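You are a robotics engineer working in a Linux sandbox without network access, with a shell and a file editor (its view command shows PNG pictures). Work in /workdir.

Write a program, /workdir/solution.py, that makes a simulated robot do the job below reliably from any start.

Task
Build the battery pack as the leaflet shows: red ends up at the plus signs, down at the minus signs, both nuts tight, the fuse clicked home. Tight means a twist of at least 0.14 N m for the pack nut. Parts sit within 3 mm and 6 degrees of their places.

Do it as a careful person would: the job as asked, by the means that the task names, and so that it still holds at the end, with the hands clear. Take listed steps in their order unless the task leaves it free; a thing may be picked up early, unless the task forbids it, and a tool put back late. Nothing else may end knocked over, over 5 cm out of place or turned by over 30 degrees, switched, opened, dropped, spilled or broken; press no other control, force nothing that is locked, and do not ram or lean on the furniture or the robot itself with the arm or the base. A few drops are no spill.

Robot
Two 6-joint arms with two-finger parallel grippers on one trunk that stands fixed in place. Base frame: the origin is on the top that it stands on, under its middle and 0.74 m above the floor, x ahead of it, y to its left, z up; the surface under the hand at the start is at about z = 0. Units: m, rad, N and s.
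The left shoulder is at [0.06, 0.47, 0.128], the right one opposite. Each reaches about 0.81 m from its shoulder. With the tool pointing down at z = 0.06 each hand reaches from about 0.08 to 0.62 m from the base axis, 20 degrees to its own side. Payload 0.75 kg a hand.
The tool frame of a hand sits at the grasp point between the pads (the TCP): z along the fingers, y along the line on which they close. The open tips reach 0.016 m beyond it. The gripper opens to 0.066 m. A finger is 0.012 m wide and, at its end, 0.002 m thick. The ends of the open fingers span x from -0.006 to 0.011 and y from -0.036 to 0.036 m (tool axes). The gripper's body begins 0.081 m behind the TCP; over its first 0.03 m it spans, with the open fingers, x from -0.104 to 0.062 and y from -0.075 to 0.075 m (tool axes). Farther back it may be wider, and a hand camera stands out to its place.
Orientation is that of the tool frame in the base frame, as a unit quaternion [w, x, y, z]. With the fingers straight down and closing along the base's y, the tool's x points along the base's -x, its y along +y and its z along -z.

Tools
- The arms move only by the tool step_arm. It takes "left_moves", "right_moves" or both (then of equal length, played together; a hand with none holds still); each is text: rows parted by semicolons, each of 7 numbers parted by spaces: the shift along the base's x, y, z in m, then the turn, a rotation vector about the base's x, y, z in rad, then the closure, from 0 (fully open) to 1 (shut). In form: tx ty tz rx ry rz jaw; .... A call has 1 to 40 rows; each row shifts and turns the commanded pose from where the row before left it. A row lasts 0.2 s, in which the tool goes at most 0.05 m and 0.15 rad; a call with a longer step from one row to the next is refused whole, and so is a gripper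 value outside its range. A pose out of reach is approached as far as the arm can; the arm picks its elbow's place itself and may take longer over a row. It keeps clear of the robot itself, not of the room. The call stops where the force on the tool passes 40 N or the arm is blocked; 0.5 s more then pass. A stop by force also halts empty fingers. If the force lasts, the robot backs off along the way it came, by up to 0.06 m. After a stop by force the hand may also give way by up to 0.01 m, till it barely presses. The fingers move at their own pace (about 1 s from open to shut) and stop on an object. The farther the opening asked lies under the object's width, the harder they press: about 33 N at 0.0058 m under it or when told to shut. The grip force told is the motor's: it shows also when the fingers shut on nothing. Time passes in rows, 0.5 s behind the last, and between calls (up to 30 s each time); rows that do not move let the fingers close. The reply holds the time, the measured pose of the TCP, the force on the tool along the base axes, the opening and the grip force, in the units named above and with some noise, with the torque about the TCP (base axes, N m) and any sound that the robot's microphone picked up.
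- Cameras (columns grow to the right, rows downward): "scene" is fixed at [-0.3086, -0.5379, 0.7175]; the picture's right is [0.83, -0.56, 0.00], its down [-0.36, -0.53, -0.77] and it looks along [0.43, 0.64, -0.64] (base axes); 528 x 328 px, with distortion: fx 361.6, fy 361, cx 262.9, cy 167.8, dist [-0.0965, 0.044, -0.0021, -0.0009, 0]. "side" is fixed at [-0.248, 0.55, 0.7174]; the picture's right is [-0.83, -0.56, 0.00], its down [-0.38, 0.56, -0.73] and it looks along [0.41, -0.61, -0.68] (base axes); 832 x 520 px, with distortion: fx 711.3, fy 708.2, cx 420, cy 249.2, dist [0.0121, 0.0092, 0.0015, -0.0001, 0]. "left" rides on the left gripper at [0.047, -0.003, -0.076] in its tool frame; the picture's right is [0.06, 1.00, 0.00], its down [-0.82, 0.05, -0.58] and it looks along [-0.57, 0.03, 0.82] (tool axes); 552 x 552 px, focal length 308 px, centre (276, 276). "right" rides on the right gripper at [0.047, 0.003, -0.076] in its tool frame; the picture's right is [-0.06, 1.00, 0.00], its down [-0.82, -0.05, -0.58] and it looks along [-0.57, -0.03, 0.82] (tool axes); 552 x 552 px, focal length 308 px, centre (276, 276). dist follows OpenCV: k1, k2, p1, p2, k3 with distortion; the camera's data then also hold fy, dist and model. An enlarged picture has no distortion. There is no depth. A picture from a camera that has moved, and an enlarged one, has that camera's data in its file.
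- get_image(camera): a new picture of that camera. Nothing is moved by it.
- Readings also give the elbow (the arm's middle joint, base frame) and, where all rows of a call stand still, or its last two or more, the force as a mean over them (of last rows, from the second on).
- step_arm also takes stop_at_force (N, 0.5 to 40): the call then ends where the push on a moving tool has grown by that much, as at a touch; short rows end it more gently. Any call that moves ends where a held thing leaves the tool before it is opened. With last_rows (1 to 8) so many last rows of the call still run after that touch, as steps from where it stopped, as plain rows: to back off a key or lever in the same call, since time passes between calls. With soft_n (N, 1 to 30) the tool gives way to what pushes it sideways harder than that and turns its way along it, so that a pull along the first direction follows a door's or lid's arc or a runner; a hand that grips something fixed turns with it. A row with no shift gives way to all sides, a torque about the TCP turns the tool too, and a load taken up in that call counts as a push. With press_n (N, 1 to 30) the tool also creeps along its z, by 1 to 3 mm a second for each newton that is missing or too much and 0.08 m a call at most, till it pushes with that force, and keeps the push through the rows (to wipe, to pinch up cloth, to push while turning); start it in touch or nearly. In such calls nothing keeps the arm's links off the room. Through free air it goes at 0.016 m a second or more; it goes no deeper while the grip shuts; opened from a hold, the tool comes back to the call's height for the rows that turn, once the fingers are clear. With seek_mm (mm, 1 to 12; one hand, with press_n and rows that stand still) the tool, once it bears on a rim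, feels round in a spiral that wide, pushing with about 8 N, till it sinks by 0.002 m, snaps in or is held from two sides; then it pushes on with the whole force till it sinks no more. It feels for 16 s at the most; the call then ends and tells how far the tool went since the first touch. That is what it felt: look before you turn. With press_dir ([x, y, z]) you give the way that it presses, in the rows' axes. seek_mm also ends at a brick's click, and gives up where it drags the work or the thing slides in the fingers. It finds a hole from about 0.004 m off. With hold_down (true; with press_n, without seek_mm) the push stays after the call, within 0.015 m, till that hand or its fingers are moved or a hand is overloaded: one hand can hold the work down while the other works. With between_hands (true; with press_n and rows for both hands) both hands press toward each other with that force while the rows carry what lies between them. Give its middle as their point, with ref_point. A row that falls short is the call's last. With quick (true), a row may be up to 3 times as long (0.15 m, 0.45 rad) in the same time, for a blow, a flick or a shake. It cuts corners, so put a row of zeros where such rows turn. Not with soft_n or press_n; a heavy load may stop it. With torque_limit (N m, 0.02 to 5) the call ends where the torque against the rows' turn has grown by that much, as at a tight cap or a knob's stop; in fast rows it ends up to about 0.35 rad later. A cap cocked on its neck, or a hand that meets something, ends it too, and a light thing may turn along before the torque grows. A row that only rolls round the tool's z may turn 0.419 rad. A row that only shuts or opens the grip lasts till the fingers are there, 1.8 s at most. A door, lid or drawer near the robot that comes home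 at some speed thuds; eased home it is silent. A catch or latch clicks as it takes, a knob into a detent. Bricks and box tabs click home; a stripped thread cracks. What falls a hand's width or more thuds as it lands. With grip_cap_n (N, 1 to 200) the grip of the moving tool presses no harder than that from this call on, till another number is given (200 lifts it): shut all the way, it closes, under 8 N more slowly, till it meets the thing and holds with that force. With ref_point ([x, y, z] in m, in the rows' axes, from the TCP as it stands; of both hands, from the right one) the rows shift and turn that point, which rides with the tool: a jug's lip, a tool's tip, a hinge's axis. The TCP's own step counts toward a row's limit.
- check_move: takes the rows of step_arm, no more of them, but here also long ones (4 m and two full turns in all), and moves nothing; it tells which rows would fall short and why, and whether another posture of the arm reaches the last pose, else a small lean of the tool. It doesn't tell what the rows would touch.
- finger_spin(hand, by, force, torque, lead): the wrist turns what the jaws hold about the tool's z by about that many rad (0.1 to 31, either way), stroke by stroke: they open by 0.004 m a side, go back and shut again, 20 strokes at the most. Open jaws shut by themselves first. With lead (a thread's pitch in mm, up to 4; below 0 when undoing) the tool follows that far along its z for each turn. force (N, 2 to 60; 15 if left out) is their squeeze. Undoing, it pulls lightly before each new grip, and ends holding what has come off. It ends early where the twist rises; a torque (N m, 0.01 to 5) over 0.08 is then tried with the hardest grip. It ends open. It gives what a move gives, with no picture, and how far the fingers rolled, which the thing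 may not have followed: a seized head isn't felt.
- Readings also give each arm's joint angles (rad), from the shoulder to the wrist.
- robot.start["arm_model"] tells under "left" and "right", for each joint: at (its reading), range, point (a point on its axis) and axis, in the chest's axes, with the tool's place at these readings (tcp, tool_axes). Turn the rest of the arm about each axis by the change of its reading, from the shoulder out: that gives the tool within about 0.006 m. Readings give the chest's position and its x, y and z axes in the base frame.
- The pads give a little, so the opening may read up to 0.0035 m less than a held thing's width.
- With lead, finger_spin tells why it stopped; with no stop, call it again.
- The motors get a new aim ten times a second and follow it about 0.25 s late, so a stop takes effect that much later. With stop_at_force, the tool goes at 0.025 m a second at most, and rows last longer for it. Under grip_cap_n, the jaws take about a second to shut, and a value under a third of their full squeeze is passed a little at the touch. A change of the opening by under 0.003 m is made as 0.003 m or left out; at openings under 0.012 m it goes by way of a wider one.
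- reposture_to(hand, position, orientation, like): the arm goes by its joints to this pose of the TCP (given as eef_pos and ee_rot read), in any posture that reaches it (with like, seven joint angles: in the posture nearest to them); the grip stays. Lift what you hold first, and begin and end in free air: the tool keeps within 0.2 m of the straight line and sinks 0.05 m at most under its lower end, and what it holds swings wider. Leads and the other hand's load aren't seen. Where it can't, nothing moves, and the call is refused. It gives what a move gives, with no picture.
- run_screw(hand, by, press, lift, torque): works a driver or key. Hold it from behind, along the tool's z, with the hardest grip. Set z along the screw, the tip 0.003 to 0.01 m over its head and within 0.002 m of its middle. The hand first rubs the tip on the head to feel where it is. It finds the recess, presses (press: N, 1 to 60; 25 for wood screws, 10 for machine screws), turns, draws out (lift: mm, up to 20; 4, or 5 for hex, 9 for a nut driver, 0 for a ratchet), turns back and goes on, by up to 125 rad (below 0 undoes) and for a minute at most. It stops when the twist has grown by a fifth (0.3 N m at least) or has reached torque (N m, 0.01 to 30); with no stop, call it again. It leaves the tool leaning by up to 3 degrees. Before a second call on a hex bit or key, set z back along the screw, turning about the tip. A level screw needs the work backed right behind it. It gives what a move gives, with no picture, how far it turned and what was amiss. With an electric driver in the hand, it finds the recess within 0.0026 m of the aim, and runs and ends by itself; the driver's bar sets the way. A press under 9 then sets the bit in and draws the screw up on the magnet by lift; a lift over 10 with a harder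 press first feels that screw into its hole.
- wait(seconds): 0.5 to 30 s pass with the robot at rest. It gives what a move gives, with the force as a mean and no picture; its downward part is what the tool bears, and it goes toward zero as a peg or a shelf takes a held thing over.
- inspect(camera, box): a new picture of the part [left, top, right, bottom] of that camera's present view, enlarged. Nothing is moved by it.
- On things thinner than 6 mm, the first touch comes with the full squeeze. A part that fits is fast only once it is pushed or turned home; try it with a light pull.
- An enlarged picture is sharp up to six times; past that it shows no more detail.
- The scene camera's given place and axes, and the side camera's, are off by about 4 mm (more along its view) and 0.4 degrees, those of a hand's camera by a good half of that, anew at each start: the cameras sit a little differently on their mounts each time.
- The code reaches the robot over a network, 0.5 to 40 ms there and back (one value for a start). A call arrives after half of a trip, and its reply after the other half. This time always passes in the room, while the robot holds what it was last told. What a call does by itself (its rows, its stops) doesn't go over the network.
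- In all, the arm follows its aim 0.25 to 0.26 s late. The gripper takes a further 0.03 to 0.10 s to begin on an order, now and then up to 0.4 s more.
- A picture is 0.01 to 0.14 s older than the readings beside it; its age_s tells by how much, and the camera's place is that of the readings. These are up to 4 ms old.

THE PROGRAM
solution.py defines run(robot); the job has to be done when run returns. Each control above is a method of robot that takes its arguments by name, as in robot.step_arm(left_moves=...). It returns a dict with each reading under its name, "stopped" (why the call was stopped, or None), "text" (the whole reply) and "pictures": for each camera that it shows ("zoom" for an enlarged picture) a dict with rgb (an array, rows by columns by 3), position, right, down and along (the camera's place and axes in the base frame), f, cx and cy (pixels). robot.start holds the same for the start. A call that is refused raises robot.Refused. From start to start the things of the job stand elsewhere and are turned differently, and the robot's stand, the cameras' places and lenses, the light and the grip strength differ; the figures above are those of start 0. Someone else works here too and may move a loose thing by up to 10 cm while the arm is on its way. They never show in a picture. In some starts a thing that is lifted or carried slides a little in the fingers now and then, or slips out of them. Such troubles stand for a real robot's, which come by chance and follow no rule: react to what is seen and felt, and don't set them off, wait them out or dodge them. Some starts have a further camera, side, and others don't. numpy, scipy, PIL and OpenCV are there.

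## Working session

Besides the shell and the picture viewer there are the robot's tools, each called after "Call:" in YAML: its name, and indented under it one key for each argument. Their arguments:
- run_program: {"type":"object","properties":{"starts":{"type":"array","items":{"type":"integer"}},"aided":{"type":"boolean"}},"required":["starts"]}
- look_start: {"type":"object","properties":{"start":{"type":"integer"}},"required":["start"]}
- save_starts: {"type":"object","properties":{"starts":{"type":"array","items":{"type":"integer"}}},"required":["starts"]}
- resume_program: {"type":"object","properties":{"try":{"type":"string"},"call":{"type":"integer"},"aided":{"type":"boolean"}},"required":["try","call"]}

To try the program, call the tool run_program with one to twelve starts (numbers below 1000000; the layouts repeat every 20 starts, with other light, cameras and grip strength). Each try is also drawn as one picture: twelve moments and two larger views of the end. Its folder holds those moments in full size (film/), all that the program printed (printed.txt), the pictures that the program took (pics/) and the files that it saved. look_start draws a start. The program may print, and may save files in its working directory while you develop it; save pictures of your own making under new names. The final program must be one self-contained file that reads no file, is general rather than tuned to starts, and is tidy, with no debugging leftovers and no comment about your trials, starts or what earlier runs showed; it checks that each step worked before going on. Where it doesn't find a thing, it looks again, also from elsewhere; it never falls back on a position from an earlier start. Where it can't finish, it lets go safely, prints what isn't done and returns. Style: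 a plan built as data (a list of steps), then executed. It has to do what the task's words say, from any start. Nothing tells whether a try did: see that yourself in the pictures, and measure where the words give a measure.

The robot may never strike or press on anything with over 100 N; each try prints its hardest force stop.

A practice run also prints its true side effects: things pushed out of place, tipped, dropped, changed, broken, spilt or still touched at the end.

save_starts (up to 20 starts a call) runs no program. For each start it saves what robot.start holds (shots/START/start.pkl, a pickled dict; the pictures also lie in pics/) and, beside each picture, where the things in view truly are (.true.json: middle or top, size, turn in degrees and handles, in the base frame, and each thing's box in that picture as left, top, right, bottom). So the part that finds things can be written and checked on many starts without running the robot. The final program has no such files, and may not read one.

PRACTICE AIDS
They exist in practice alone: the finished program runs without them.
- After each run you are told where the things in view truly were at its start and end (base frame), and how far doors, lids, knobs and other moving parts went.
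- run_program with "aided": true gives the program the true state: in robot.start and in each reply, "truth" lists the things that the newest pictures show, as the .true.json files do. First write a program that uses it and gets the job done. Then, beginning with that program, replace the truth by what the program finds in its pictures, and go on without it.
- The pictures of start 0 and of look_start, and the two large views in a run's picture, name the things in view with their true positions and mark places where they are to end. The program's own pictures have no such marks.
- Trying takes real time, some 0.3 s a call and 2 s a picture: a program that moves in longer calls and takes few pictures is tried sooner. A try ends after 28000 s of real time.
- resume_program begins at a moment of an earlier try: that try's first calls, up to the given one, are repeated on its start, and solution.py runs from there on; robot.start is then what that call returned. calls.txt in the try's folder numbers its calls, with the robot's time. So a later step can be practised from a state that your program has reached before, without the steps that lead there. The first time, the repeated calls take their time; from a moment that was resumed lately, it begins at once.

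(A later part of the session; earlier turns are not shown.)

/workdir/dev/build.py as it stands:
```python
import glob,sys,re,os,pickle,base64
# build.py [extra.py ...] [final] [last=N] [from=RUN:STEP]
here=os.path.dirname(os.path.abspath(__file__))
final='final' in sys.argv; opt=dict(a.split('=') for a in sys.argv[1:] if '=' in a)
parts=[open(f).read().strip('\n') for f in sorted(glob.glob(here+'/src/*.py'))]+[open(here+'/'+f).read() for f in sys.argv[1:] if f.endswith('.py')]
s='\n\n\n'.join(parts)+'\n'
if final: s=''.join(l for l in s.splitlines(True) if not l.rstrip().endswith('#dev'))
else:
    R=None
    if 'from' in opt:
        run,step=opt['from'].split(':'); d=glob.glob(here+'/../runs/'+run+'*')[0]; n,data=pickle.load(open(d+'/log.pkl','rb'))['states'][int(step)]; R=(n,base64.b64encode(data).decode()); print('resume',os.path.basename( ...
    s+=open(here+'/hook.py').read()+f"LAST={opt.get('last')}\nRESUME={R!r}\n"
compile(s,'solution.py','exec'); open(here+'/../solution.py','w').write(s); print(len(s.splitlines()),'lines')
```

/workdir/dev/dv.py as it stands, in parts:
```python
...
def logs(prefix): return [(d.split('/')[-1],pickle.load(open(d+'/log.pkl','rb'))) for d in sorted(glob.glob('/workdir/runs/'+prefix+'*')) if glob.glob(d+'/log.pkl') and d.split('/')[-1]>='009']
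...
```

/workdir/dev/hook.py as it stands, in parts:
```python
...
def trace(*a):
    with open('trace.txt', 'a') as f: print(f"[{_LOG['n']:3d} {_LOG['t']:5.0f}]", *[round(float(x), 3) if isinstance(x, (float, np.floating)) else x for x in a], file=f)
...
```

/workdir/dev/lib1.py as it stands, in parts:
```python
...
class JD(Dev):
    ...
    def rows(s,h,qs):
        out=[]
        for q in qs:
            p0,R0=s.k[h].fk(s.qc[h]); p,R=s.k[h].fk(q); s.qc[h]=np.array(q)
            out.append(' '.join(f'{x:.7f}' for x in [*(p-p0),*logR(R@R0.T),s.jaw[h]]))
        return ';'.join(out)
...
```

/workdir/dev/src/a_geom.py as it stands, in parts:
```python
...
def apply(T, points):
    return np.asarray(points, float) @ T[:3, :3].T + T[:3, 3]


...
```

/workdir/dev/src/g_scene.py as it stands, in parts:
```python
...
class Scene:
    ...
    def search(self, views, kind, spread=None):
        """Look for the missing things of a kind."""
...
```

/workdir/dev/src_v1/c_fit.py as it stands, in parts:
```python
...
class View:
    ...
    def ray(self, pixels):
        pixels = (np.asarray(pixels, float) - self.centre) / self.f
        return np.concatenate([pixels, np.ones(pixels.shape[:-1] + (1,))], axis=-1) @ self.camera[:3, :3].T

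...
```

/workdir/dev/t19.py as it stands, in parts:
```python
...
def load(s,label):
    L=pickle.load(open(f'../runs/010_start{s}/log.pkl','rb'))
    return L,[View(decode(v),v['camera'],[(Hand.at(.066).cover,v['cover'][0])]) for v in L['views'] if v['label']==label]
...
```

```bash
cd /workdir/dev; cat > calls.py <<'E'
# calls.py RUN a b : the calls a..b in short
import sys,pickle,glob,numpy as np
np.set_printoptions(precision=1,suppress=True,linewidth=200)
L=pickle.load(open(glob.glob('/workdir/runs/'+sys.argv[1]+'*')[0]+'/log.pkl','rb'))
for n in range(int(sys.argv[2]),int(sys.argv[3])+1):
    c=L['calls'][n-1]; r=c['reply']; s=[k[:-6] for k in c['args'] if k.endswith('_moves')]
    if not s: print(n,c['name'],[(t['name'][-6:],[round(1000*x) for x in t['centre']],t['yaw'],t['tilt']) for t in r.get('truth') or () if len(sys.argv)>4 and any(w in t['name'] for w in sys.argv[4:])]); continue
    s=s[0]; rows=np.array([[float(x) for x in row.split()] for row in c['args'][s+'_moves'].split(';')])
    print(n,s,len(rows),'sum',rows[:,:3].sum(0)*1e3,'jaw',rows[-1,6],'->',np.array(r[s+'_eef_pos'])*1e3,'F',np.array(r[s+'_force']),'w',r[s+'_gripper_width'],(r['stopped'] or '')[:60])
E
python calls.py 026_start1 231 238 board; cd ../runs; f(){ grep -v "steer\| try\|stops so far: 1, the hardest at 40 N'\]$" 026_start$1/trace.txt | cut -c1-160 | grep -B$3 -A$4 "$2"; }; f 1 "step 9" 0 42 | tail -29; echo 10; f 10 "step 9" 0 52
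```

```text
231 left 3 sum [ -0.6   1.6 -11.3] jaw 1.0 -> [220.8 -18.3 100.3] F [ 1.3 -4.9 -0.4] w 0.0169 
232 left 3 sum [ 1.6 -2.7  4.1] jaw 1.0 -> [221.9 -18.5 101.3] F [-0.7  4.4 -4.2] w 0.0169 
233 left 3 sum [  0.    0.1 -11.3] jaw 1.0 -> [221.7 -18.5 103. ] F [-3.3  9.  -2. ] w 0.0169 
234 left 3 sum [ 0.4 -1.8  0.2] jaw 1.0 -> [222.5 -20.9 103.5] F [-3.9  9.9 -2.9] w 0.0169 
235 left 3 sum [-0.5  1.2  9.4] jaw 1.0 -> [222.5 -20.8 103.6] F [ 0.5 -3.5 -0.7] w 0.0169 
236 left 3 sum [-0.5  1.3 -7.5] jaw 1.0 -> [222.7 -21.3 100. ] F [ 1.5 -6.8  1.6] w 0.0169 
237 left 5 sum [  0.4  -0.8 -17.3] jaw 1.0 -> [222.6 -20.5  92.8] F [-0.4 -0.6  3. ] w 0.0169 
238 left 6 sum [ -1.1   0.7 -10.5] jaw 1.0 -> [222.4 -20.4  81.6] F [ 1.1 -2.5  2.9] w 0.0169 
[257   505]   entered [ -0.09  -1.63 -10.51  -1.03   0.25  -0.04]
[261   514]   in hand plate 0.972 307 off [-0.04  0.05  0.16 -0.15 -0.25  0.07] 0.053
[262   514]   sight holder 0.789 150 moved [-0.19 -1.31 -1.17 -0.14  0.04 -0.23] [198.69  29.46  -0.53]
[274   530]   over [ 0.04 -1.3  -0.25 -0.22  0.16  0.08]
[276   533]   entered [  0.22  -2.85 -11.77  -1.53   0.45  -0.04]
[280   542]   in hand plate 0.968 305 off [ 0.02 -0.04 -0.17  0.12  0.66 -0.08] 0.053
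[281   542]   sight holder 0.841 174 moved [-0.03  2.16  1.06  0.14 -0.04  0.07] [198.66  31.61   0.52]
[288   553]   over [ 0.4   0.03  0.75 -0.06  0.14  0.08]
[290   556]   entered [  0.03  -1.67 -10.7   -1.43   0.56   0.07]
[294   560]   in hand plate 0.956 301 off [ 0.   -0.   -0.02  0.07 -0.38  0.02] 0.053
[295   560]   sight holder 0.863 177 moved [ 0.33  0.28  0.2  -0.    0.02 -0.06] [198.99  31.9    0.73]
[300   568]   over [-0.19 -0.27  1.09 -0.1   0.01 -0.21]
[302   570]   entered [-0.28  0.32 -0.04  0.22 -0.05  0.09]
[303   572]   down 0.0 [-0.47  0.12 -0.34  0.02 -0.01 -0.04]
[304   572]   in hand plate 0.974 297 off [-0.01  0.02  0.03 -0.34  0.09 -0.01] 0.053
[304   572]   held at [ 0.45  0.06 -0.    0.39  0.12  0.13]
[308   576]   sight holder 0.904 66 moved [ 1.4  -1.15 -0.23 -0.19 -0.17 -0.01] [200.4   30.75   0.5 ]
[308   576]   sight plate 0.966 313 moved [-0.04  0.31  0.07  0.34 -0.05  0.23] [200.37  31.12  78.57]
[308   576]   seated [-0.04  0.31  0.07  0.34 -0.05  0.23]
[308   576] ==== step 10 put on the board
[308   576] pick board right [ 278.97 -282.47    2.1 ] yaw -164.022
[310   584]   sight board 0.735 208 moved [ 0.04  0.27  0.07  0.02 -0.05  0.01] [ 279.01 -282.2     2.17]
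[314   590]   closed on board right 0.03 [-0.35  0.19 -0.5   0.29 -0.22  0.14]
[317   599]   in hand board 0.855 194 off [-0.55 -0.05 -0.04 -0.29 -0.08 -0.01] 0.03
[318   599]   sight holder 0.842 128 moved [-0.73 -0.11 -0.19  0.05 -0.07  0.24] [199.67  30.64   0.31]
[319   599]   guide 0.814 48 [-0.2   0.23 -0.03 -0.   -0.01 -0.05]
[331   615]   over [ 0.67 -0.65 -0.41 -0.03  0.04  0.02]
[333   618]   entered [-0.18 -1.03 -0.26  0.56  0.08  0.07]
[334   619]   down 0.0 [-0.08 -0.62 -2.   -0.12 -0.   -0.09]
10
[236   468] ==== step 9 put on the contact plate
[236   468] pick plate right [ 406.4  -177.61   11.6 ] yaw -83.061
[239   475]   sight plate 0.991 324 moved [-0.88 -1.25  1.37 -0.39 -0.4  -0.01] [ 405.52 -178.86   12.98]
[244   483]   closed on plate right 0.053 [-0.04 -0.04 -0.37  0.01  0.12 -0.04]
[247   489]   in hand plate 0.987 304 off [ 0.7  -0.03 -0.41 -0.07  0.27  0.06] 0.053
[248   489]   sight holder 0.9 189 moved [-0.54  0.46 -1.04 -0.08  0.18  0.09] [249.64  22.16  -0.85]
[255   499]   over [ 0.09 -0.39 -0.46 -0.12  0.13  0.03]
[257   502]   entered [ -0.9   -2.39 -11.04  -1.05   0.47   0.25]
[261   506]   in hand plate 0.987 304 off [-0.01 -0.01  0.   -0.02  0.16 -0.02] 0.053
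[262   506]   sight holder 0.902 194 moved [ 0.05  0.02 -0.05 -0.04  0.02 -0.01] [249.69  22.18  -0.9 ]
[269   517]   over [ 0.17 -0.04  0.14  0.09 -0.12  0.19]
[271   520]   entered [  0.1   -0.63 -10.95  -1.01   0.2    0.46]
[275   524]   in hand plate 0.984 304 off [-0.02  0.02 -0.03 -0.06 -0.   -0.03] 0.053
[276   524]   sight holder 0.905 190 moved [ 0.27  0.46 -0.13  0.01 -0.04  0.1 ] [249.96  22.64  -1.03]
[286   538]   over [ 0.4   0.13 -0.14  0.13  0.01 -0.03]
[288   541]   entered [-0.27 -0.71 -8.03 -1.03  0.43  0.44]
[292   545]   in hand plate 0.929 287 off [ 0.22 -0.02 -0.14 -0.17 -3.73  0.04] 0.053
[293   545]   sight holder 0.91 193 moved [ 0.28  1.11  0.31  0.05 -0.01  0.43] [250.24  23.75  -0.72]
[299   555]   over [-0.03 -0.21  0.03  0.12 -0.24  0.16]
[301   558]   entered [ -0.87  -0.83 -10.86  -1.06   0.3    0.53]
[303   559] TROUBLE the plate does not go in
[309   572]    >> step_arm stopped in row 8 (right hand): the held thing left the tool; the commanded pose is now the measured one ['heard: thud', 'stopped in r
[315   587]   in hand plate 0.0 0 off [0. 0. 0. 0. 0. 0.] 0.0
[315   587] TROUBLE the plate is not seen in the fingers
[328   609] pick plate right [ 238.88 -187.23   22.27] yaw -175.758
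[330   627]   sight plate 0.971 302 moved [-0.72 -1.52 -0.6  -0.47 -0.6   0.15] [ 238.16 -188.75   21.66]
[335   635]   closed on plate right 0.053 [ 0.27  0.92  0.66  0.27  0.31 -0.21]
[338   643]   in hand plate 0.958 277 off [0.62 0.16 0.02 0.36 0.24 0.36] 0.053
[339   643]   sight holder 0.807 180 moved [-0.21  0.57 -0.84 -0.01  0.29  0.18] [250.48  23.82  -0.44]
[351   660]   over [-0.25 -0.24  0.71  0.06  0.27  0.32]
[353   663]   entered [-0.42  0.43 -0.75  0.26  0.37  0.15]
[354   664]   down 0.0 [-0.33  0.88 -0.15  0.31  0.33  0.19]
[355   664]   in hand plate 0.954 268 off [-0.03  0.03  0.04  0.08  0.11  0.02] 0.053
[355   664]   held at [-0.59 -0.57  0.15 -0.15  0.52 -0.2 ]
[359   670]   sight holder 0.929 39 moved [ 0.97  0.44  0.63  0.03 -0.09 -0.  ] [251.46  24.27   0.19]
[359   670]   sight plate 0.956 284 moved [-0.3   0.31 -0.5   0.09 -0.37 -0.17] [251.17  24.58  77.69]
[359   670]   seated [-0.3   0.31 -0.5   0.09 -0.37 -0.17]
[359   670] ==== step 10 put on the board
[359   670] pick board right [ 318.91 -149.68   15.35] yaw -51.617
[361   675]   sight board 0.918 258 moved [-0.73 -0.26  1.12 -0.04 -0.67  0.1 ] [ 318.17 -149.94   16.47]
[365   682]   closed on board right 0.03 [0.17 0.02 0.2  0.43 0.02 0.17]
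[369   695]   in hand board 0.773 174 off [ 0.63 -0.12 -0.13 -0.37  0.21  0.22] 0.03
[370   695]   sight holder 0.797 141 moved [ 0.14 -1.19 -1.    0.11 -0.24 -0.24] [251.6   23.07  -0.81]
[371   695]   guide 0.922 59 [ 0.15  0.05  0.01 -0.   -0.    0.02]
[378   704]   over [-0.34 -0.11 -1.01  0.11 -0.05 -0.07]
[380   707]   entered [-0.22 -0.12 -1.28  0.06 -0.11 -0.04]
[381   709]   down 0.0 [-0.15 -0.3  -1.34  0.02 -0.1  -0.04]
[382   709]   in hand board 0.764 165 off [ 0.09  0.02 -0.19 -0.01  0.09 -0.04] 0.03
[382   709]   held at [-0.05 -0.34  1.29  0.05 -0.21  0.06]
[386   714]   sight holder 0.775 117 moved [-0.28  0.32  0.27  0.19  0.11  0.08] [251.32  23.39  -0.54]
[386   714]   sight board 0.81 217 moved [ 0.59  0.22  0.76 -0.07  0.05  0.01] [251.73  23.19  81.22]
[386   714]   seated [ 0.59  0.22  0.76 -0.07  0.05  0.01]
[386   714] ==== step 11 put on a nut
```

```bash
cd /workdir/dev; sed -i "s|glob.glob('/workdir/runs/'+sys.argv\[1\]+'\*')\[0\]|sorted(glob.glob('/workdir/runs/'+sys.argv[1]+'*'))[0]|" calls.py v.py; sed -i "s|d=glob.glob(here+'/../runs/'+run+'\*')\[0\]|d=sorted(glob.glob(here+'/../runs/'+run+'*'))[0]|" build.py
cat > st.py <<'E'
# st.py RUNPREFIX : per start, per step: entering attempts, time, troubles
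import sys,glob,re
for d in sorted(glob.glob('/workdir/runs/'+sys.argv[1]+'*')):
    steps=[];
    for l in open(d+'/trace.txt'):
        m=re.match(r'\[\s*(\d+)\s+(\d+)\] ==== step (\d+)',l)
        if m: steps.append(dict(k=int(m[3]),t=int(m[2]),e=0,tr=0,s=0))
        elif steps:
            steps[-1]['e']+=' entered ' in l; steps[-1]['tr']+='TROUBLE' in l; steps[-1]['s']+=(' stroke ' in l)+(' twists ' in l)
    print(d.split('_')[-1].ljust(10),' '.join(f"{a['k']}:{b['t']-a['t']}"+('e%d'%a['e'] if a['e']>1 else '')+('s%d'%a['s'] if a['s'] else '')+'!'*a['tr'] for a,b in zip(steps,steps[1:]+steps[-1:])))
E
python st.py 026; python calls.py 026_start1 231 238 board
```

```text
start0     0:66 1:15 2:52 3:37 4:79 5:76 6:79 7:43 8:36 9:36 10:35 11:39 12:95s9 13:49 14:85s8 15:47s1 16:98s5 17:47 18:4 19:0
start1     0:45 1:15 2:48 3:38 4:72 5:75 6:85 7:37 8:36 9:125e4 10:47 11:48 12:101s9 13:80e3 14:93s8 15:92s3 16:213s12 17:47 18:6 19:0
start10    0:47 1:15 2:51 3:37 4:78 5:75 6:92e2 7:39 8:34 9:202e5!! 10:44 11:53e2 12:104s9 13:60 14:93s8 15:89s3 16:77s3 17:50 18:5 19:0
start15    0:47 1:15 2:56 3:39 4:126e2! 5:73 6:91e2 7:48 8:59 9:40 10:36 11:45 12:98s9 13:219e5!! 14:97s8 15:62s1 16:234s5!! 17:49 18:5 19:0
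start3     0:0!!!!!!!
start4     0:42 1:15 2:49 3:37 4:72 5:83 6:78 7:40 8:36 9:66 10:36 11:40 12:91s9 13:75! 14:98s8 15:0!!!!!!!
start5     0:45 1:15 2:49 3:36 4:213!! 5:36 6:78 7:48 8:74e2 9:58 10:44 11:36 12:151s9! 13:41 14:97s8 15:57s1 16:169s6! 17:47 18:6 19:0
start6     0:44 1:16 2:46 3:38 4:70 5:73 6:72 7:42 8:38 9:46 10:40 11:53e2 12:101s9 13:47 14:87s8 15:54s1 16:102s5 17:38 18:6 19:0
start7     0:44 1:16 2:48 3:34 4:75 5:72 6:111! 7:40 8:41 9:121! 10:42 11:65e2 12:100s9 13:45 14:95s8 15:73s2 16:232s6!! 17:53 18:5 19:0
start9     0:46 1:15 2:47 3:38 4:69 5:81 6:80 7:44 8:36 9:69 10:41 11:99e4 12:98s9 13:70e2 14:95s8 15:81s3 16:111s6 17:47 18:5 19:0
231 right 1 sum [0. 0. 0.] jaw 1.0 -> [ 285.9 -197.7   32.1] F [-2.8 -2.8  0.6] w 0.0297 
232 right 5 sum [ 2.6  1.7 43. ] jaw 1.0 -> [ 287.5 -197.4   63.2] F [ 1.3 -0.7 -4.9] w 0.0297 
233 inspect [(' board', [286, -206, 49], 16.0, 10)]
234 right 6 sum [  0.7 -77.8 -29.1] jaw 1.0 -> [ 290.1 -271.5   41. ] F [ 3.6  5.7 -2.5] w 0.0297 
235 right 9 sum [ -2.1   0.6 -31.7] jaw 1.0 -> [ 289.1 -271.    20.4] F [-1.4 -1.1 20.1] w 0.0297 
236 right 1 sum [0. 0. 0.] jaw 0.3833 -> [ 288.9 -271.5   18.7] F [ 1.   1.8 -0.1] w 0.0396 stopped in row 1 (right hand): the force on the tool passed 
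237 right 6 sum [ 2.9 -0.4 56.8] jaw 0.3833 -> [ 289.4 -272.8   69. ] F [ 1.6 -0.6 -5.2] w 0.0403 
238 inspect [(' board', [286, -284, 6], 16.0, 0)]
```

```bash
cd /workdir/runs; f(){ grep -v "steer\| try\|stops so far: 1, the hardest at 40 N'\]$" 026_start$1/trace.txt | cut -c1-170 | grep -B$3 -A$4 "$2"; }; f 15 "step 13" 0 50;  f 15 "step 16" 0 22; grep -h "sight" 026_*/trace.txt | awk '{print}' | python3 -c "
import sys,re
for l in sys.stdin:
    m=re.search(r'moved \[(.*?)\]',l); v=[float(x) for x in m[1].split()]
    if (v[0]**2+v[1]**2)**.5>9: print(l.strip()[:150])
"
```

```text
[402   773] ==== step 13 put on a nut
[402   773] pick nut left [167.71 -93.8   16.09] yaw 30.571
[405   786]   sight nut 0.763 58 moved [ 0.41 -5.42 -5.32 -8.72  7.3  -9.91] [168.13 -99.21  10.77]
[407   789]   sight nut 0.908 69 moved [ 0.34  2.21  5.53 23.11  3.24  0.31] [168.46 -97.01  16.3 ]
[407   789] TROUBLE the left arm does not reach
[419   809] pick nut right [170.98 -96.44  16.03] yaw 120.223
[421   819]   sight nut 0.803 61 moved [ -1.51  -0.47   0.51 -14.34  -5.07   0.26] [169.46 -96.92  16.54]
[425   825]   closed on nut right 0.019 [-0.16 -0.3   0.09  0.19  0.12 -0.01]
[428   835]   in hand nut 0.493 36 off [  5.49   0.18  -5.5   -0.06 -18.95  -0.03] 0.019
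[429   835]   sight holder 0.788 227 moved [-0.42 -0.67 -0.56  0.01 -0.06 -0.22] [236.01  -7.41   1.09]
[430   835]   guide 0.938 30 [ 0.56 -0.02  0.    0.   -0.   -0.  ]
[437   848]   over [-0.33  0.29  0.23  0.08 -0.04 -0.1 ]
[439   850]   entered [-1.1  -0.35 -7.02 -0.24  0.16  0.21]
[444   864]   in hand nut 1.0 51 off [-5.31 -0.06  4.93  0.22 23.04  0.03] 0.019
[445   864]   sight holder 0.698 268 moved [11.21  4.27  0.61  0.29 -0.07 -0.2 ] [247.23  -3.14   1.7 ]
[446   864]   guide 0.0 0 [0. 0. 0. 0. 0. 0.]
[451   873]   over [ 0.21  0.2  -0.95 -0.09 -0.24 -0.01]
[453   876]   entered [-0.98  0.05 -4.02 -0.56 -0.25  0.16]
[457   884]   in hand nut 0.569 29 off [ 0.08 -0.02 -0.05 -0.01 -0.05  0.  ] 0.019
[458   884]   sight holder 0.752 218 moved [ 0.91 -1.55 -0.51 -0.27  0.05  0.89] [248.14  -4.69   1.2 ]
[459   884]   guide 1.0 32 [ 0.52 -0.35  0.    0.   -0.   -0.  ]
[464   892]   over [-0.25 -0.4  -0.12 -0.16  0.17 -0.04]
[466   894]   entered [-0.18 -0.67 -4.82  0.1   0.   -0.05]
[470   898]   in hand nut 0.569 29 off [ 0.01  0.01  0.03 -0.04 -0.36  0.01] 0.019
[471   898]   sight holder 0.768 225 moved [ 0.29  0.25 -0.18  0.06  0.    0.08] [248.43  -4.44   1.02]
[472   898]   guide 1.0 32 [ 0.58 -0.28  0.    0.   -0.   -0.  ]
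[482   912]   over [0.08 0.18 0.03 0.27 0.4  0.25]
[484   915]   entered [-0.01 -0.54 -4.94  0.06  0.51  0.2 ]
[486   916] TROUBLE the nut does not go in
[497   933] aside nut [  80. -180.   13.]
[502   949]   sight nut 0.868 66 moved [ 0.    0.12  1.4  -0.35  1.4  -0.  ] [  80.   -179.88   14.4 ]
[502   949] pick nut right [  80.   -179.88   14.4 ] yaw -90.178
[504   954]   sight nut 0.947 72 moved [ 0.93  0.1  -0.27 -0.23 -0.91  0.03] [  80.93 -179.78   14.14]
[508   960]   closed on nut right 0.019 [ 0.61  0.26  0.8   0.4  -0.17 -0.4 ]
[511   968]   in hand nut 0.824 42 off [ 0.73  0.15  0.69  0.12 -0.1   0.  ] 0.019
[512   968]   sight holder 0.777 237 moved [-0.41 -0.22 -0.96  0.05 -0.05 -0.15] [248.8   -4.25   0.98]
[513   968]   guide 0.906 29 [ 0.48 -0.25  0.    0.   -0.   -0.  ]
[525   984]   over [ 0.57  0.38 -0.59 -0.66  0.19  0.02]
[527   987]   entered [ 1.5   0.8   0.27 -0.09 -0.15  0.08]
[528   988]   down 0.006 [ 0.44  0.55  2.05  0.3  -0.25  0.06]
[529   988]   in hand nut 0.902 46 off [-0.09  0.    0.01 -0.13  1.31 -0.  ] 0.019
[529   988]   held at [ 0.16 -0.13  3.66 -0.63  1.46 -0.06]
[533   992]   sight holder 0.888 247 moved [ 0.39 -1.08 -0.31 -0.05  0.06  0.52] [249.19  -5.33   0.67]
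[533   992]   sight nut 0.908 69 moved [ 0.33 -0.14  4.77  0.21 -0.08  0.  ] [299.21   8.51 100.14]
[533   992]   seated [ 0.33 -0.14  4.77  0.21 -0.08  0.  ]
[533   992] ==== step 14 run a nut down
[536  1001]   sight nut 0.868 66 moved [ 0.07  0.75  1.61  0.04 -0.01  0.  ] [298.95   9.39  99.98]
[542  1014]   sight nut 0.921 70 moved [ 0.5   1.2   0.18 -0.01 -0.06 -0.  ] [299.45  10.59 100.16]
[542  1014]   stroke 0 None 4.79
[547  1025]   sight nut 0.947 72 moved [ 0.11  1.16 -0.88 -0.   -0.02 -0.  ] [299.57  11.75  99.29]
[547  1025]   stroke 1 None 3.915
[615  1151] ==== step 16 tighten the second nut
[617  1157]   sight nut 0.934 71 moved [-2.59  1.28  1.94 -0.05  0.01 -0.  ] [198.74 -15.06  96.22]
[625  1168]   sight nut 0.724 55 moved [-0.3  -0.28 -0.11  0.03  0.01  0.  ] [301.85   8.87  94.73]
[635  1181]    twist -8.607 lag 1.079 T 0.044 strayed 0.617 0.018 32.5
[636  1182]    twist -3.526 lag 1.154 T 0.095 strayed 0.905 0.018 32.6
[637  1184]    twist 1.616 lag 1.169 T 0.043 strayed 1.414 0.018 33.5
[638  1185]    twist 6.965 lag 0.977 T 0.084 strayed 1.82 0.018 32.6
[639  1186]    twist 11.675 lag 1.423 T 0.094 strayed 2.034 0.018 32.4
[640  1188]    twist 16.997 lag 1.258 T 0.053 strayed 2.362 0.018 32.9
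[641  1189]    twist 22.117 lag 1.294 T 0.097 strayed 2.664 0.018 33.1
[643  1191]   sight nut 0.697 53 moved [-0.23 -1.4  -0.48  0.01  0.01  0.  ] [301.62   7.47  94.25]
[643  1191]   twists [0.08] [('holder', [249, -3, 47], 13.0, 0), ('ck nut', [300, 8, 89], 25.0, 0), ('ck nut', [198, -15, 89], 70.0, 0)]
[648  1197]    twist -9.645 lag 1.335 T 0.072 strayed 0.527 0.018 32.8
[649  1198]    twist -4.404 lag 1.251 T 0.126 strayed 1.851 0.018 33.1
[650  1199]    twist 0.66 lag 1.343 T 0.112 strayed 2.397 0.018 33.2
[651  1201]    twist 5.906 lag 1.255 T 0.116 strayed 2.844 0.018 33.0
[652  1202]    twist 11.137 lag 1.18 T 0.108 strayed 3.25 0.018 33.1
[654  1204]   sight nut 0.658 50 moved [ 0.75 -1.98 -0.8  -0.01 -0.03 -0.  ] [302.37   5.49  93.45]
[654  1204]   twists [0.08 0.12] [('holder', [249, -4, 47], 12.0, 0), ('ck nut', [300, 6, 89], 3.0, 0), ('ck nut', [198, -15, 89], 69.0, 0)]
[655  1205] TROUBLE the left hand is held up
[672  1246]   sight nut 0.961 73 moved [-3.44  0.95  0.9  -0.05 -0.   -0.  ] [197.37 -13.39  96.16]
[678  1255]   sight nut 0.737 56 moved [-0.98 -0.01 -1.25  0.04  0.    0.  ] [301.78   6.17  94.35]
[688  1268]    twist -5.78 lag 0.992 T 0.084 strayed 0.372 0.019 32.3
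[345   688]   sight holder 0.879 334 moved [ 9.32 -7.15  0.24 -0.26  0.22 -9.26] [139.93   3.51   1.06]
[748  1250]   sight holder 0.841 276 moved [  9.25  14.38   0.24   0.33  -0.25 -17.8 ] [208.53  39.69   1.14]
[468   871]   sight holder 0.783 299 moved [6.7  8.89 1.16 0.08 0.02 5.07] [259.17  32.26   1.36]
[445   864]   sight holder 0.698 268 moved [11.21  4.27  0.61  0.29 -0.07 -0.2 ] [247.23  -3.14   1.7 ]
[440   832]   sight nut 0.172 10 moved [-12.71   2.26  -0.84  -0.02   0.01  -0.  ] [282.2   -5.64  94.73]
[414   809]   sight holder 0.747 328 moved [11.64  2.57 -0.17  0.38  0.    3.96] [261.85  25.52   0.7 ]
[243   490]   sight plate 0.981 356 moved [-13.28  26.5    0.97  -0.74  -0.3   -5.72] [ 343.98 -112.7    13.6 ]
```

```bash
cd /workdir/dev; python v.py 026_start15 405,407,421,428,444,457,470,625,643,654,678,666 4 400
```

```text
(no output)
```

View /workdir/dev/t.png

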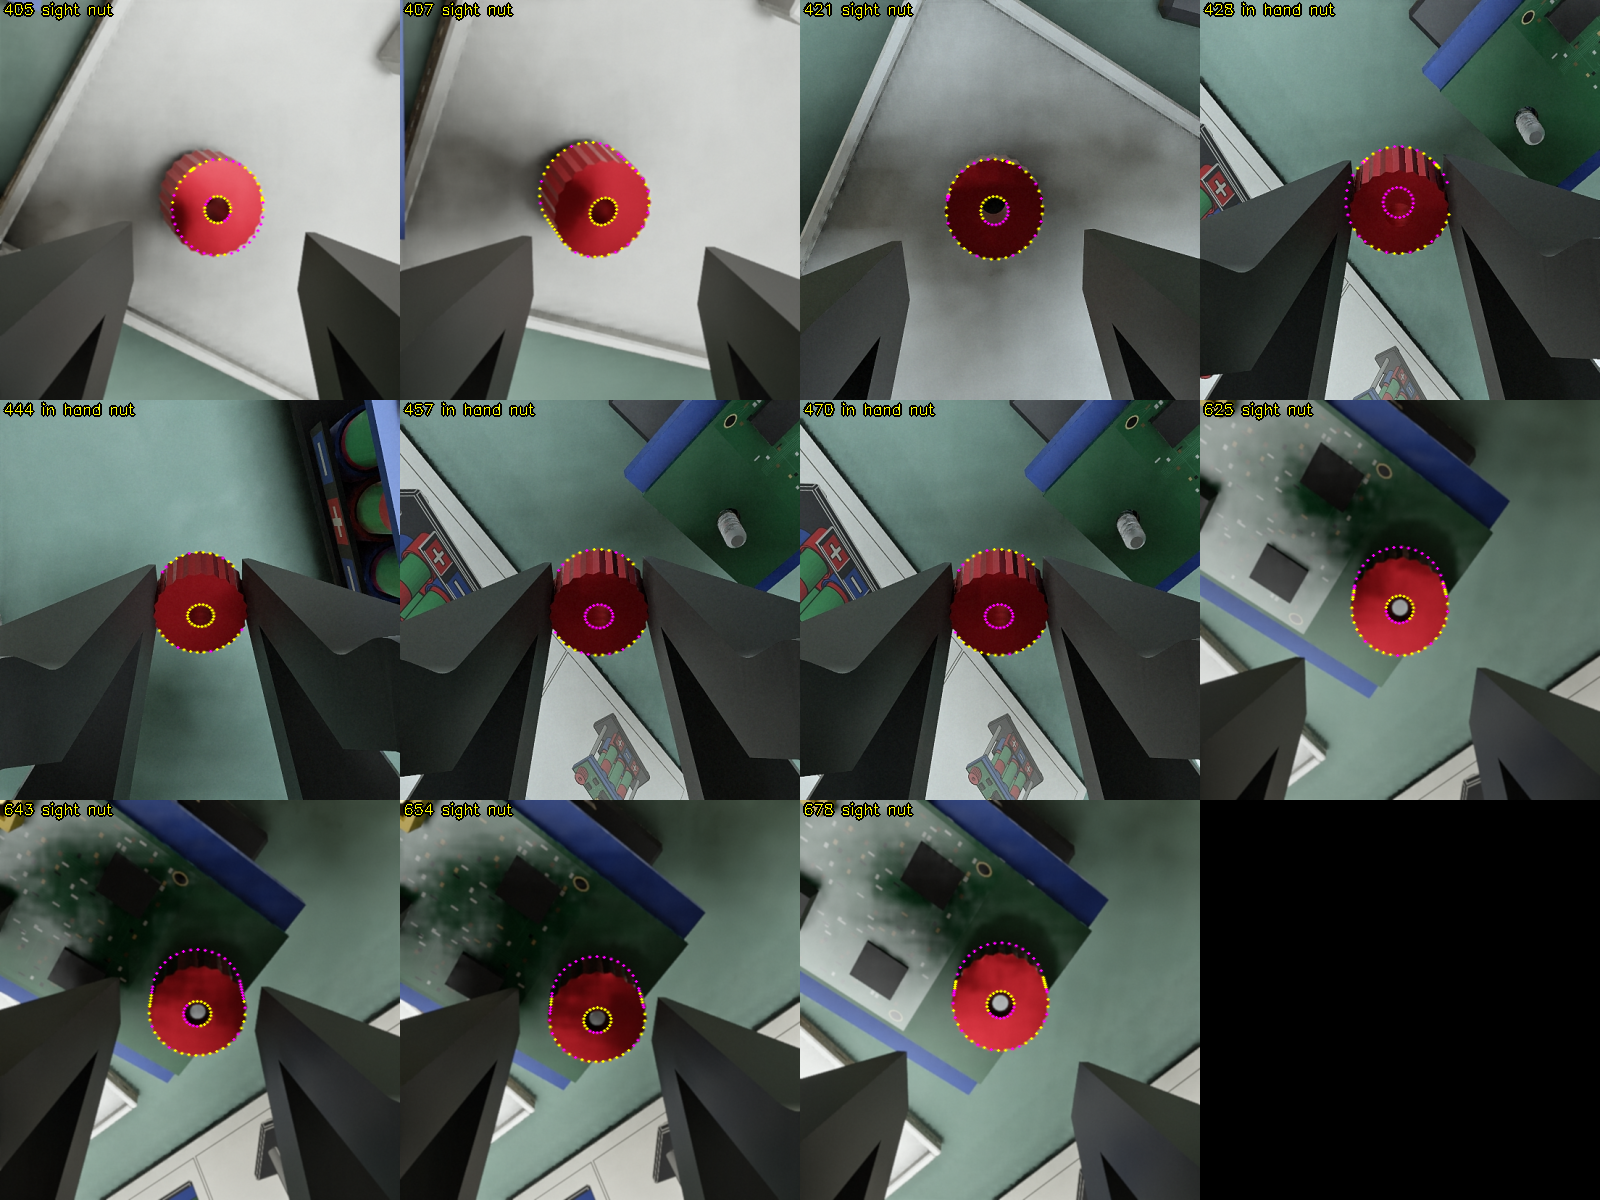

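```bash
cd /workdir/dev; cat > t46.py <<'E'
from dv import *
def nums(s): return np.array([float(x) for x in s.split()])
for name,L in logs(sys.argv[1]):
    lines=open('/workdir/runs/'+name+'/trace.txt').read().split('\n'); step=0
    views={v['n']:v for v in L['views']}
    for i,l in enumerate(lines):
        m=re.search(r'==== step (\d+)',l)
        if m: step=int(m[1])
        if ' sight holder' in l: hn=int(l[1:4]); hl=l
        if ' guide ' in l: gl=l
        if ' in hand ' in l: il=l
        if ' over [' in l: over=nums(re.search(r'over \[(.*?)\]',l)[1])
        if ' entered ' in l and step in (9,10,11,13):
            n=int(l[1:4]); c=L['calls'][n-1]; s=[k[:-6] for k in c['args'] if k.endswith('_moves')][0]; w,x,y,z=c['reply'][s+'_ee_rot']; R=Rotation.from_quat([x,y,z,w]).as_matrix()
            e=nums(re.search(r'entered \[(.*?)\]',l)[1]); cam=views[hn]['camera']; H=views[hn]['items'][0][0]
            post=apply(H,(0 if step<11 else -0.052 if step==11 else 0.052,0,0.0936)); ray=R.T@(post-cam[:3,3]); 
            print(name[4:].ljust(8),step,s[0],'OK  ' if e[2]>-3.5 else 'FAIL','over',-(R.T@over[:3])[:2],'ent',-(R.T@e[:3])[:2],'z',e[2],'ray',np.degrees(np.arctan(ray[:2]/ray[2])).round(0),'holder z',round(H[2,3]*1e3,1),'hand',il.split()[5 if l[4]==' ' and l[5]!=' ' else 5:7][:2],(gl.split('guide')[1][:24] if step>9 else ''))
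E
python t46.py 026 | sort -k2,2n -s
```

```text
start0   9 r OK   over [-0.16 -0.35] ent [0.03 0.5 ] z -0.64 ray [-7. 41.] holder z 0.2 hand ['0.958', '299'] 
start1   9 r FAIL over [-0.13 -0.19] ent [ 0.57 -2.37] z -10.51 ray [ -8. -41.] holder z 0.6 hand ['0.959', '302'] 
start1   9 r FAIL over [0.21 1.3 ] ent [-0.12  3.55] z -11.77 ray [-4. 36.] holder z -0.5 hand ['0.972', '307'] 
start1   9 r FAIL over [-0.44  0.15] ent [ 0.4  -2.51] z -10.7 ray [ -8. -40.] holder z 0.5 hand ['0.968', '305'] 
start1   9 r OK   over [ 0.08 -0.24] ent [0.33 0.27] z -0.04 ray [ -8. -43.] holder z 0.7 hand ['0.956', '301'] 
start10  9 r FAIL over [-0.21 -0.33] ent [ 0.13 -2.53] z -11.04 ray [ -9. -45.] holder z -0.8 hand ['0.987', '304'] 
start10  9 r FAIL over [-0.17  0.02] ent [-0.28 -0.49] z -10.95 ray [ -8. -44.] holder z -0.9 hand ['0.987', '304'] 
start10  9 r FAIL over [-0.33  0.26] ent [ 0.07 -0.74] z -8.03 ray [ -9. -45.] holder z -1.0 hand ['0.984', '304'] 
start10  9 r FAIL over [-0.05 -0.21] ent [ 1.3  -1.11] z -10.86 ray [-12. -45.] holder z -0.7 hand ['0.929', '287'] 
start10  9 r OK   over [ 0.15 -0.33] ent [0.55 0.29] z -0.75 ray [  3. -47.] holder z -0.4 hand ['0.958', '277'] 
start15  9 r OK   over [0.02 0.63] ent [0.26 0.84] z -1.41 ray [-5. 40.] holder z 0.1 hand ['0.96', '310'] 
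start4   9 r OK   over [0.01 0.21] ent [0.41 0.9 ] z -1.13 ray [-6. 41.] holder z -0.1 hand ['0.957', '311'] 
start5   9 r OK   over [0.19 0.16] ent [-0.03 -0.03] z 0.32 ray [ -2. -43.] holder z 1.2 hand ['0.97', '318'] 
start6   9 r OK   over [0.33 0.65] ent [-0.33 -0.06] z 1.21 ray [-8. 43.] holder z 0.4 hand ['0.972', '310'] 
start7   9 r OK   over [-0.54 -0.24] ent [-0.73  0.42] z -0.45 ray [-9. 44.] holder z -0.3 hand ['0.936', '308'] 
start9   9 r OK   over [0.31 0.04] ent [0.7  0.62] z 0.41 ray [ -5. -45.] holder z -0.4 hand ['0.982', '325'] 
start0   10 r OK   over [-0.24  0.03] ent [-0.15 -0.31] z 0.64 ray [-32. -21.] holder z 0.0 hand ['0.839', '187']  0.766 49 [-0.16  0.1  -
start1   10 r OK   over [-0.72 -0.57] ent [ 0.05 -1.06] z -0.26 ray [-36. -20.] holder z 0.3 hand ['0.855', '194']  0.814 48 [-0.2   0.23 -
start10  10 r OK   over [-0.3   0.19] ent [-0.19  0.16] z -1.28 ray [-33. -17.] holder z -0.8 hand ['0.773', '174']  0.922 59 [ 0.15  0.05  
start15  10 r OK   over [-0.18  0.07] ent [-0.6   1.17] z 0.13 ray [-19. -30.] holder z -0.5 hand ['0.735', '175']  0.906 29 [ 0.09  0.06 -
start4   10 r OK   over [-0.18 -0.33] ent [0.26 0.04] z 0.55 ray [-31. -18.] holder z 0.0 hand ['0.771', '178']  0.843 43 [ 0.33 -0.12  
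start5   10 r OK   over [ 0.3  -0.12] ent [0.39 0.58] z -0.23 ray [-40. -18.] holder z 0.4 hand ['0.752', '176']  0.828 53 [ 0.25 -0.21 -
start6   10 r OK   over [ 0.16 -0.  ] ent [ 0.35 -0.51] z 1.2 ray [-23. -32.] holder z 0.1 hand ['0.823', '191']  1.0 32 [ 0.11 -0.    0.
start7   10 r OK   over [-0.29 -0.25] ent [-0.44 -0.89] z 2.37 ray [-33. -16.] holder z 0.3 hand ['0.713', '169']  0.786 44 [-0.1   0.28 -
start9   10 r OK   over [ 0.15 -0.  ] ent [-0.44  0.17] z 0.36 ray [-27.  36.] holder z 0.7 hand ['0.817', '196']  0.895 17 [-0.03  0.48 -
start0   11 r OK   over [-0.39 -0.17] ent [-0.29 -0.27] z 0.6 ray [-24.  16.] holder z 0.7 hand ['1.0', '52']  0.719 23 [-0.14  0.17  
start1   11 r OK   over [0.1  0.41] ent [ 0.36 -0.02] z 1.25 ray [-18. -16.] holder z 1.0 hand ['0.941', '48']  0.938 30 [-0.52  0.41 -
start10  11 r FAIL over [ 0.06 -0.14] ent [ 0.02 -0.07] z -5.37 ray [-26. -19.] holder z 0.2 hand ['1.0', '48']  0.875 28 [ 0.94  0.8  -
start10  11 r OK   over [-0.32 -0.03] ent [ 1.09 -0.08] z 0.65 ray [-24. -17.] holder z 0.4 hand ['0.958', '46']  0.844 27 [ 1.    0.83 -
start15  11 r OK   over [ 0.03 -0.12] ent [ 0.7  -0.06] z 0.67 ray [ -8. -17.] holder z 1.0 hand ['0.939', '46']  0.906 29 [-0.87 -0.75 -
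start4   11 l OK   over [0.19 0.05] ent [-0.59 -0.37] z 0.57 ray [-25. -14.] holder z 1.3 hand ['0.962', '51']  0.844 27 [-0.04 -0.03 -
start5   11 r OK   over [0.13 0.13] ent [ 0.06 -0.22] z -0.43 ray [-24. -24.] holder z 0.7 hand ['0.917', '44']  0.875 28 [ 0.7   0.36 -
start6   11 r OK   over [-0.08  0.01] ent [-3.06  0.35] z -3.48 ray [-7. 17.] holder z 0.8 hand ['1.0', '52']  0.781 25 [-0.13 -0.73  
start6   11 r OK   over [-0.03  0.22] ent [0.18 0.06] z -0.05 ray [-17.   1.] holder z 0.6 hand ['0.98', '48']  0.969 31 [-0.13 -0.    
start7   11 r FAIL over [-0.13 -0.08] ent [-0.07  0.36] z -5.49 ray [-11. -19.] holder z 0.3 hand ['0.98', '50']  0.719 23 [ 0.02  0.64 -
start7   11 r OK   over [-0.1 -0.1] ent [0.03 0.62] z -2.99 ray [-10. -18.] holder z 0.4 hand ['1.0', '51']  0.719 23 [ 0.04  0.73 -
start9   11 r FAIL over [0.15 0.09] ent [-0.5   0.22] z -4.45 ray [-14. -21.] holder z 1.3 hand ['0.979', '47']  0.844 27 [-0.45  0.79 -
start9   11 r FAIL over [-0.02 -0.28] ent [-0.89  0.37] z -4.79 ray [-13.  -5.] holder z 1.3 hand ['0.979', '47']  0.844 27 [-0.68  0.8  -
start9   11 r OK   over [0.22 0.2 ] ent [0.06 0.22] z 1.23 ray [-14.  -5.] holder z 1.4 hand ['1.0', '48']  0.844 27 [-0.77  0.85 -
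start9   11 r OK   over [-0.34 -0.01] ent [-0.42  0.16] z 0.67 ray [-14. -22.] holder z 1.4 hand ['1.0', '48']  0.938 30 [-0.22  0.46 -
start0   13 r OK   over [ 0.14 -0.3 ] ent [ 0.05 -0.87] z -1.11 ray [ -7. -21.] holder z 1.1 hand ['1.0', '49']  0.719 23 [ 1.01  0.31 -
start1   13 r FAIL over [-0.61  0.35] ent [-2.07  0.11] z -4.61 ray [-3. -0.] holder z 1.5 hand ['0.98', '48']  0.781 25 [ 0.86  0.14 -
start1   13 r FAIL over [0.09 0.28] ent [-2.74  0.27] z -4.69 ray [2. 0.] holder z 1.6 hand ['1.0', '49']  0.688 22 [ 0.87  0.15 -
start1   13 r OK   over [-0.05  0.11] ent [-0.25 -0.61] z 0.05 ray [-16. -17.] holder z 2.8 hand ['0.592', '29']  0.969 31 [ 0.82  1.06 -
start10  13 r OK   over [0.3  0.08] ent [0.25 0.59] z -0.22 ray [-24. -19.] holder z 1.0 hand ['0.904', '47']  0.844 27 [ 0.58  0.52 -
start15  13 r FAIL over [-0.45 -0.19] ent [1.21 0.81] z -7.02 ray [-8. 23.] holder z 1.1 hand ['0.493', '36']  0.938 30 [ 0.56 -0.02  
start15  13 r FAIL over [-0.26  0.17] ent [ 0.75 -0.1 ] z -4.02 ray [30. 31.] holder z 1.7 hand ['1.0', '51']  0.0 0 [0. 0. 0. 0. 0. 0
start15  13 r FAIL over [-0.48 -0.02] ent [-1.17  0.16] z -4.82 ray [-21.  16.] holder z 1.2 hand ['0.569', '29']  1.0 32 [ 0.52 -0.35  0.
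start15  13 r FAIL over [ 0.2  -0.02] ent [-0.98  0.2 ] z -4.94 ray [-20.  17.] holder z 1.0 hand ['0.569', '29']  1.0 32 [ 0.58 -0.28  0.
start15  13 r OK   over [0.6  0.31] ent [1.44 0.91] z 0.27 ray [-21.  16.] holder z 1.0 hand ['0.824', '42']  0.906 29 [ 0.48 -0.25  
start4   13 r OK   over [-0.45 -0.61] ent [-0.01  0.58] z -0.66 ray [-20.  17.] holder z 1.1 hand ['0.98', '49']  0.844 27 [-0.03  0.92 -
start5   13 r OK   over [0.24 0.16] ent [-0.56 -0.19] z -0.24 ray [-11.  -8.] holder z 1.9 hand ['0.981', '51']  0.969 31 [ 0.76 -0.22 -
start6   13 r OK   over [-0.02  0.23] ent [ 0.06 -0.07] z 1.49 ray [ -9. -19.] holder z 0.9 hand ['0.918', '45']  0.938 30 [ 0.12 -1.01  
start7   13 r OK   over [-0.11  0.33] ent [-0.64  0.95] z -1.45 ray [-8. -2.] holder z 0.7 hand ['0.98', '48']  0.969 31 [ 0.45  0.62 -
start9   13 r OK   over [ 0.28 -0.11] ent [-0.17  1.18] z 1.21 ray [-26.  12.] holder z 1.4 hand ['0.942', '49']  0.938 30 [-0.35  0.94 -
start9   13 r OK   over [-2.19 -0.01] ent [0.43 1.14] z 1.63 ray [-13.  -4.] holder z 1.5 hand ['0.981', '51']  1.0 32 [-0.05  0.77 -0.
```

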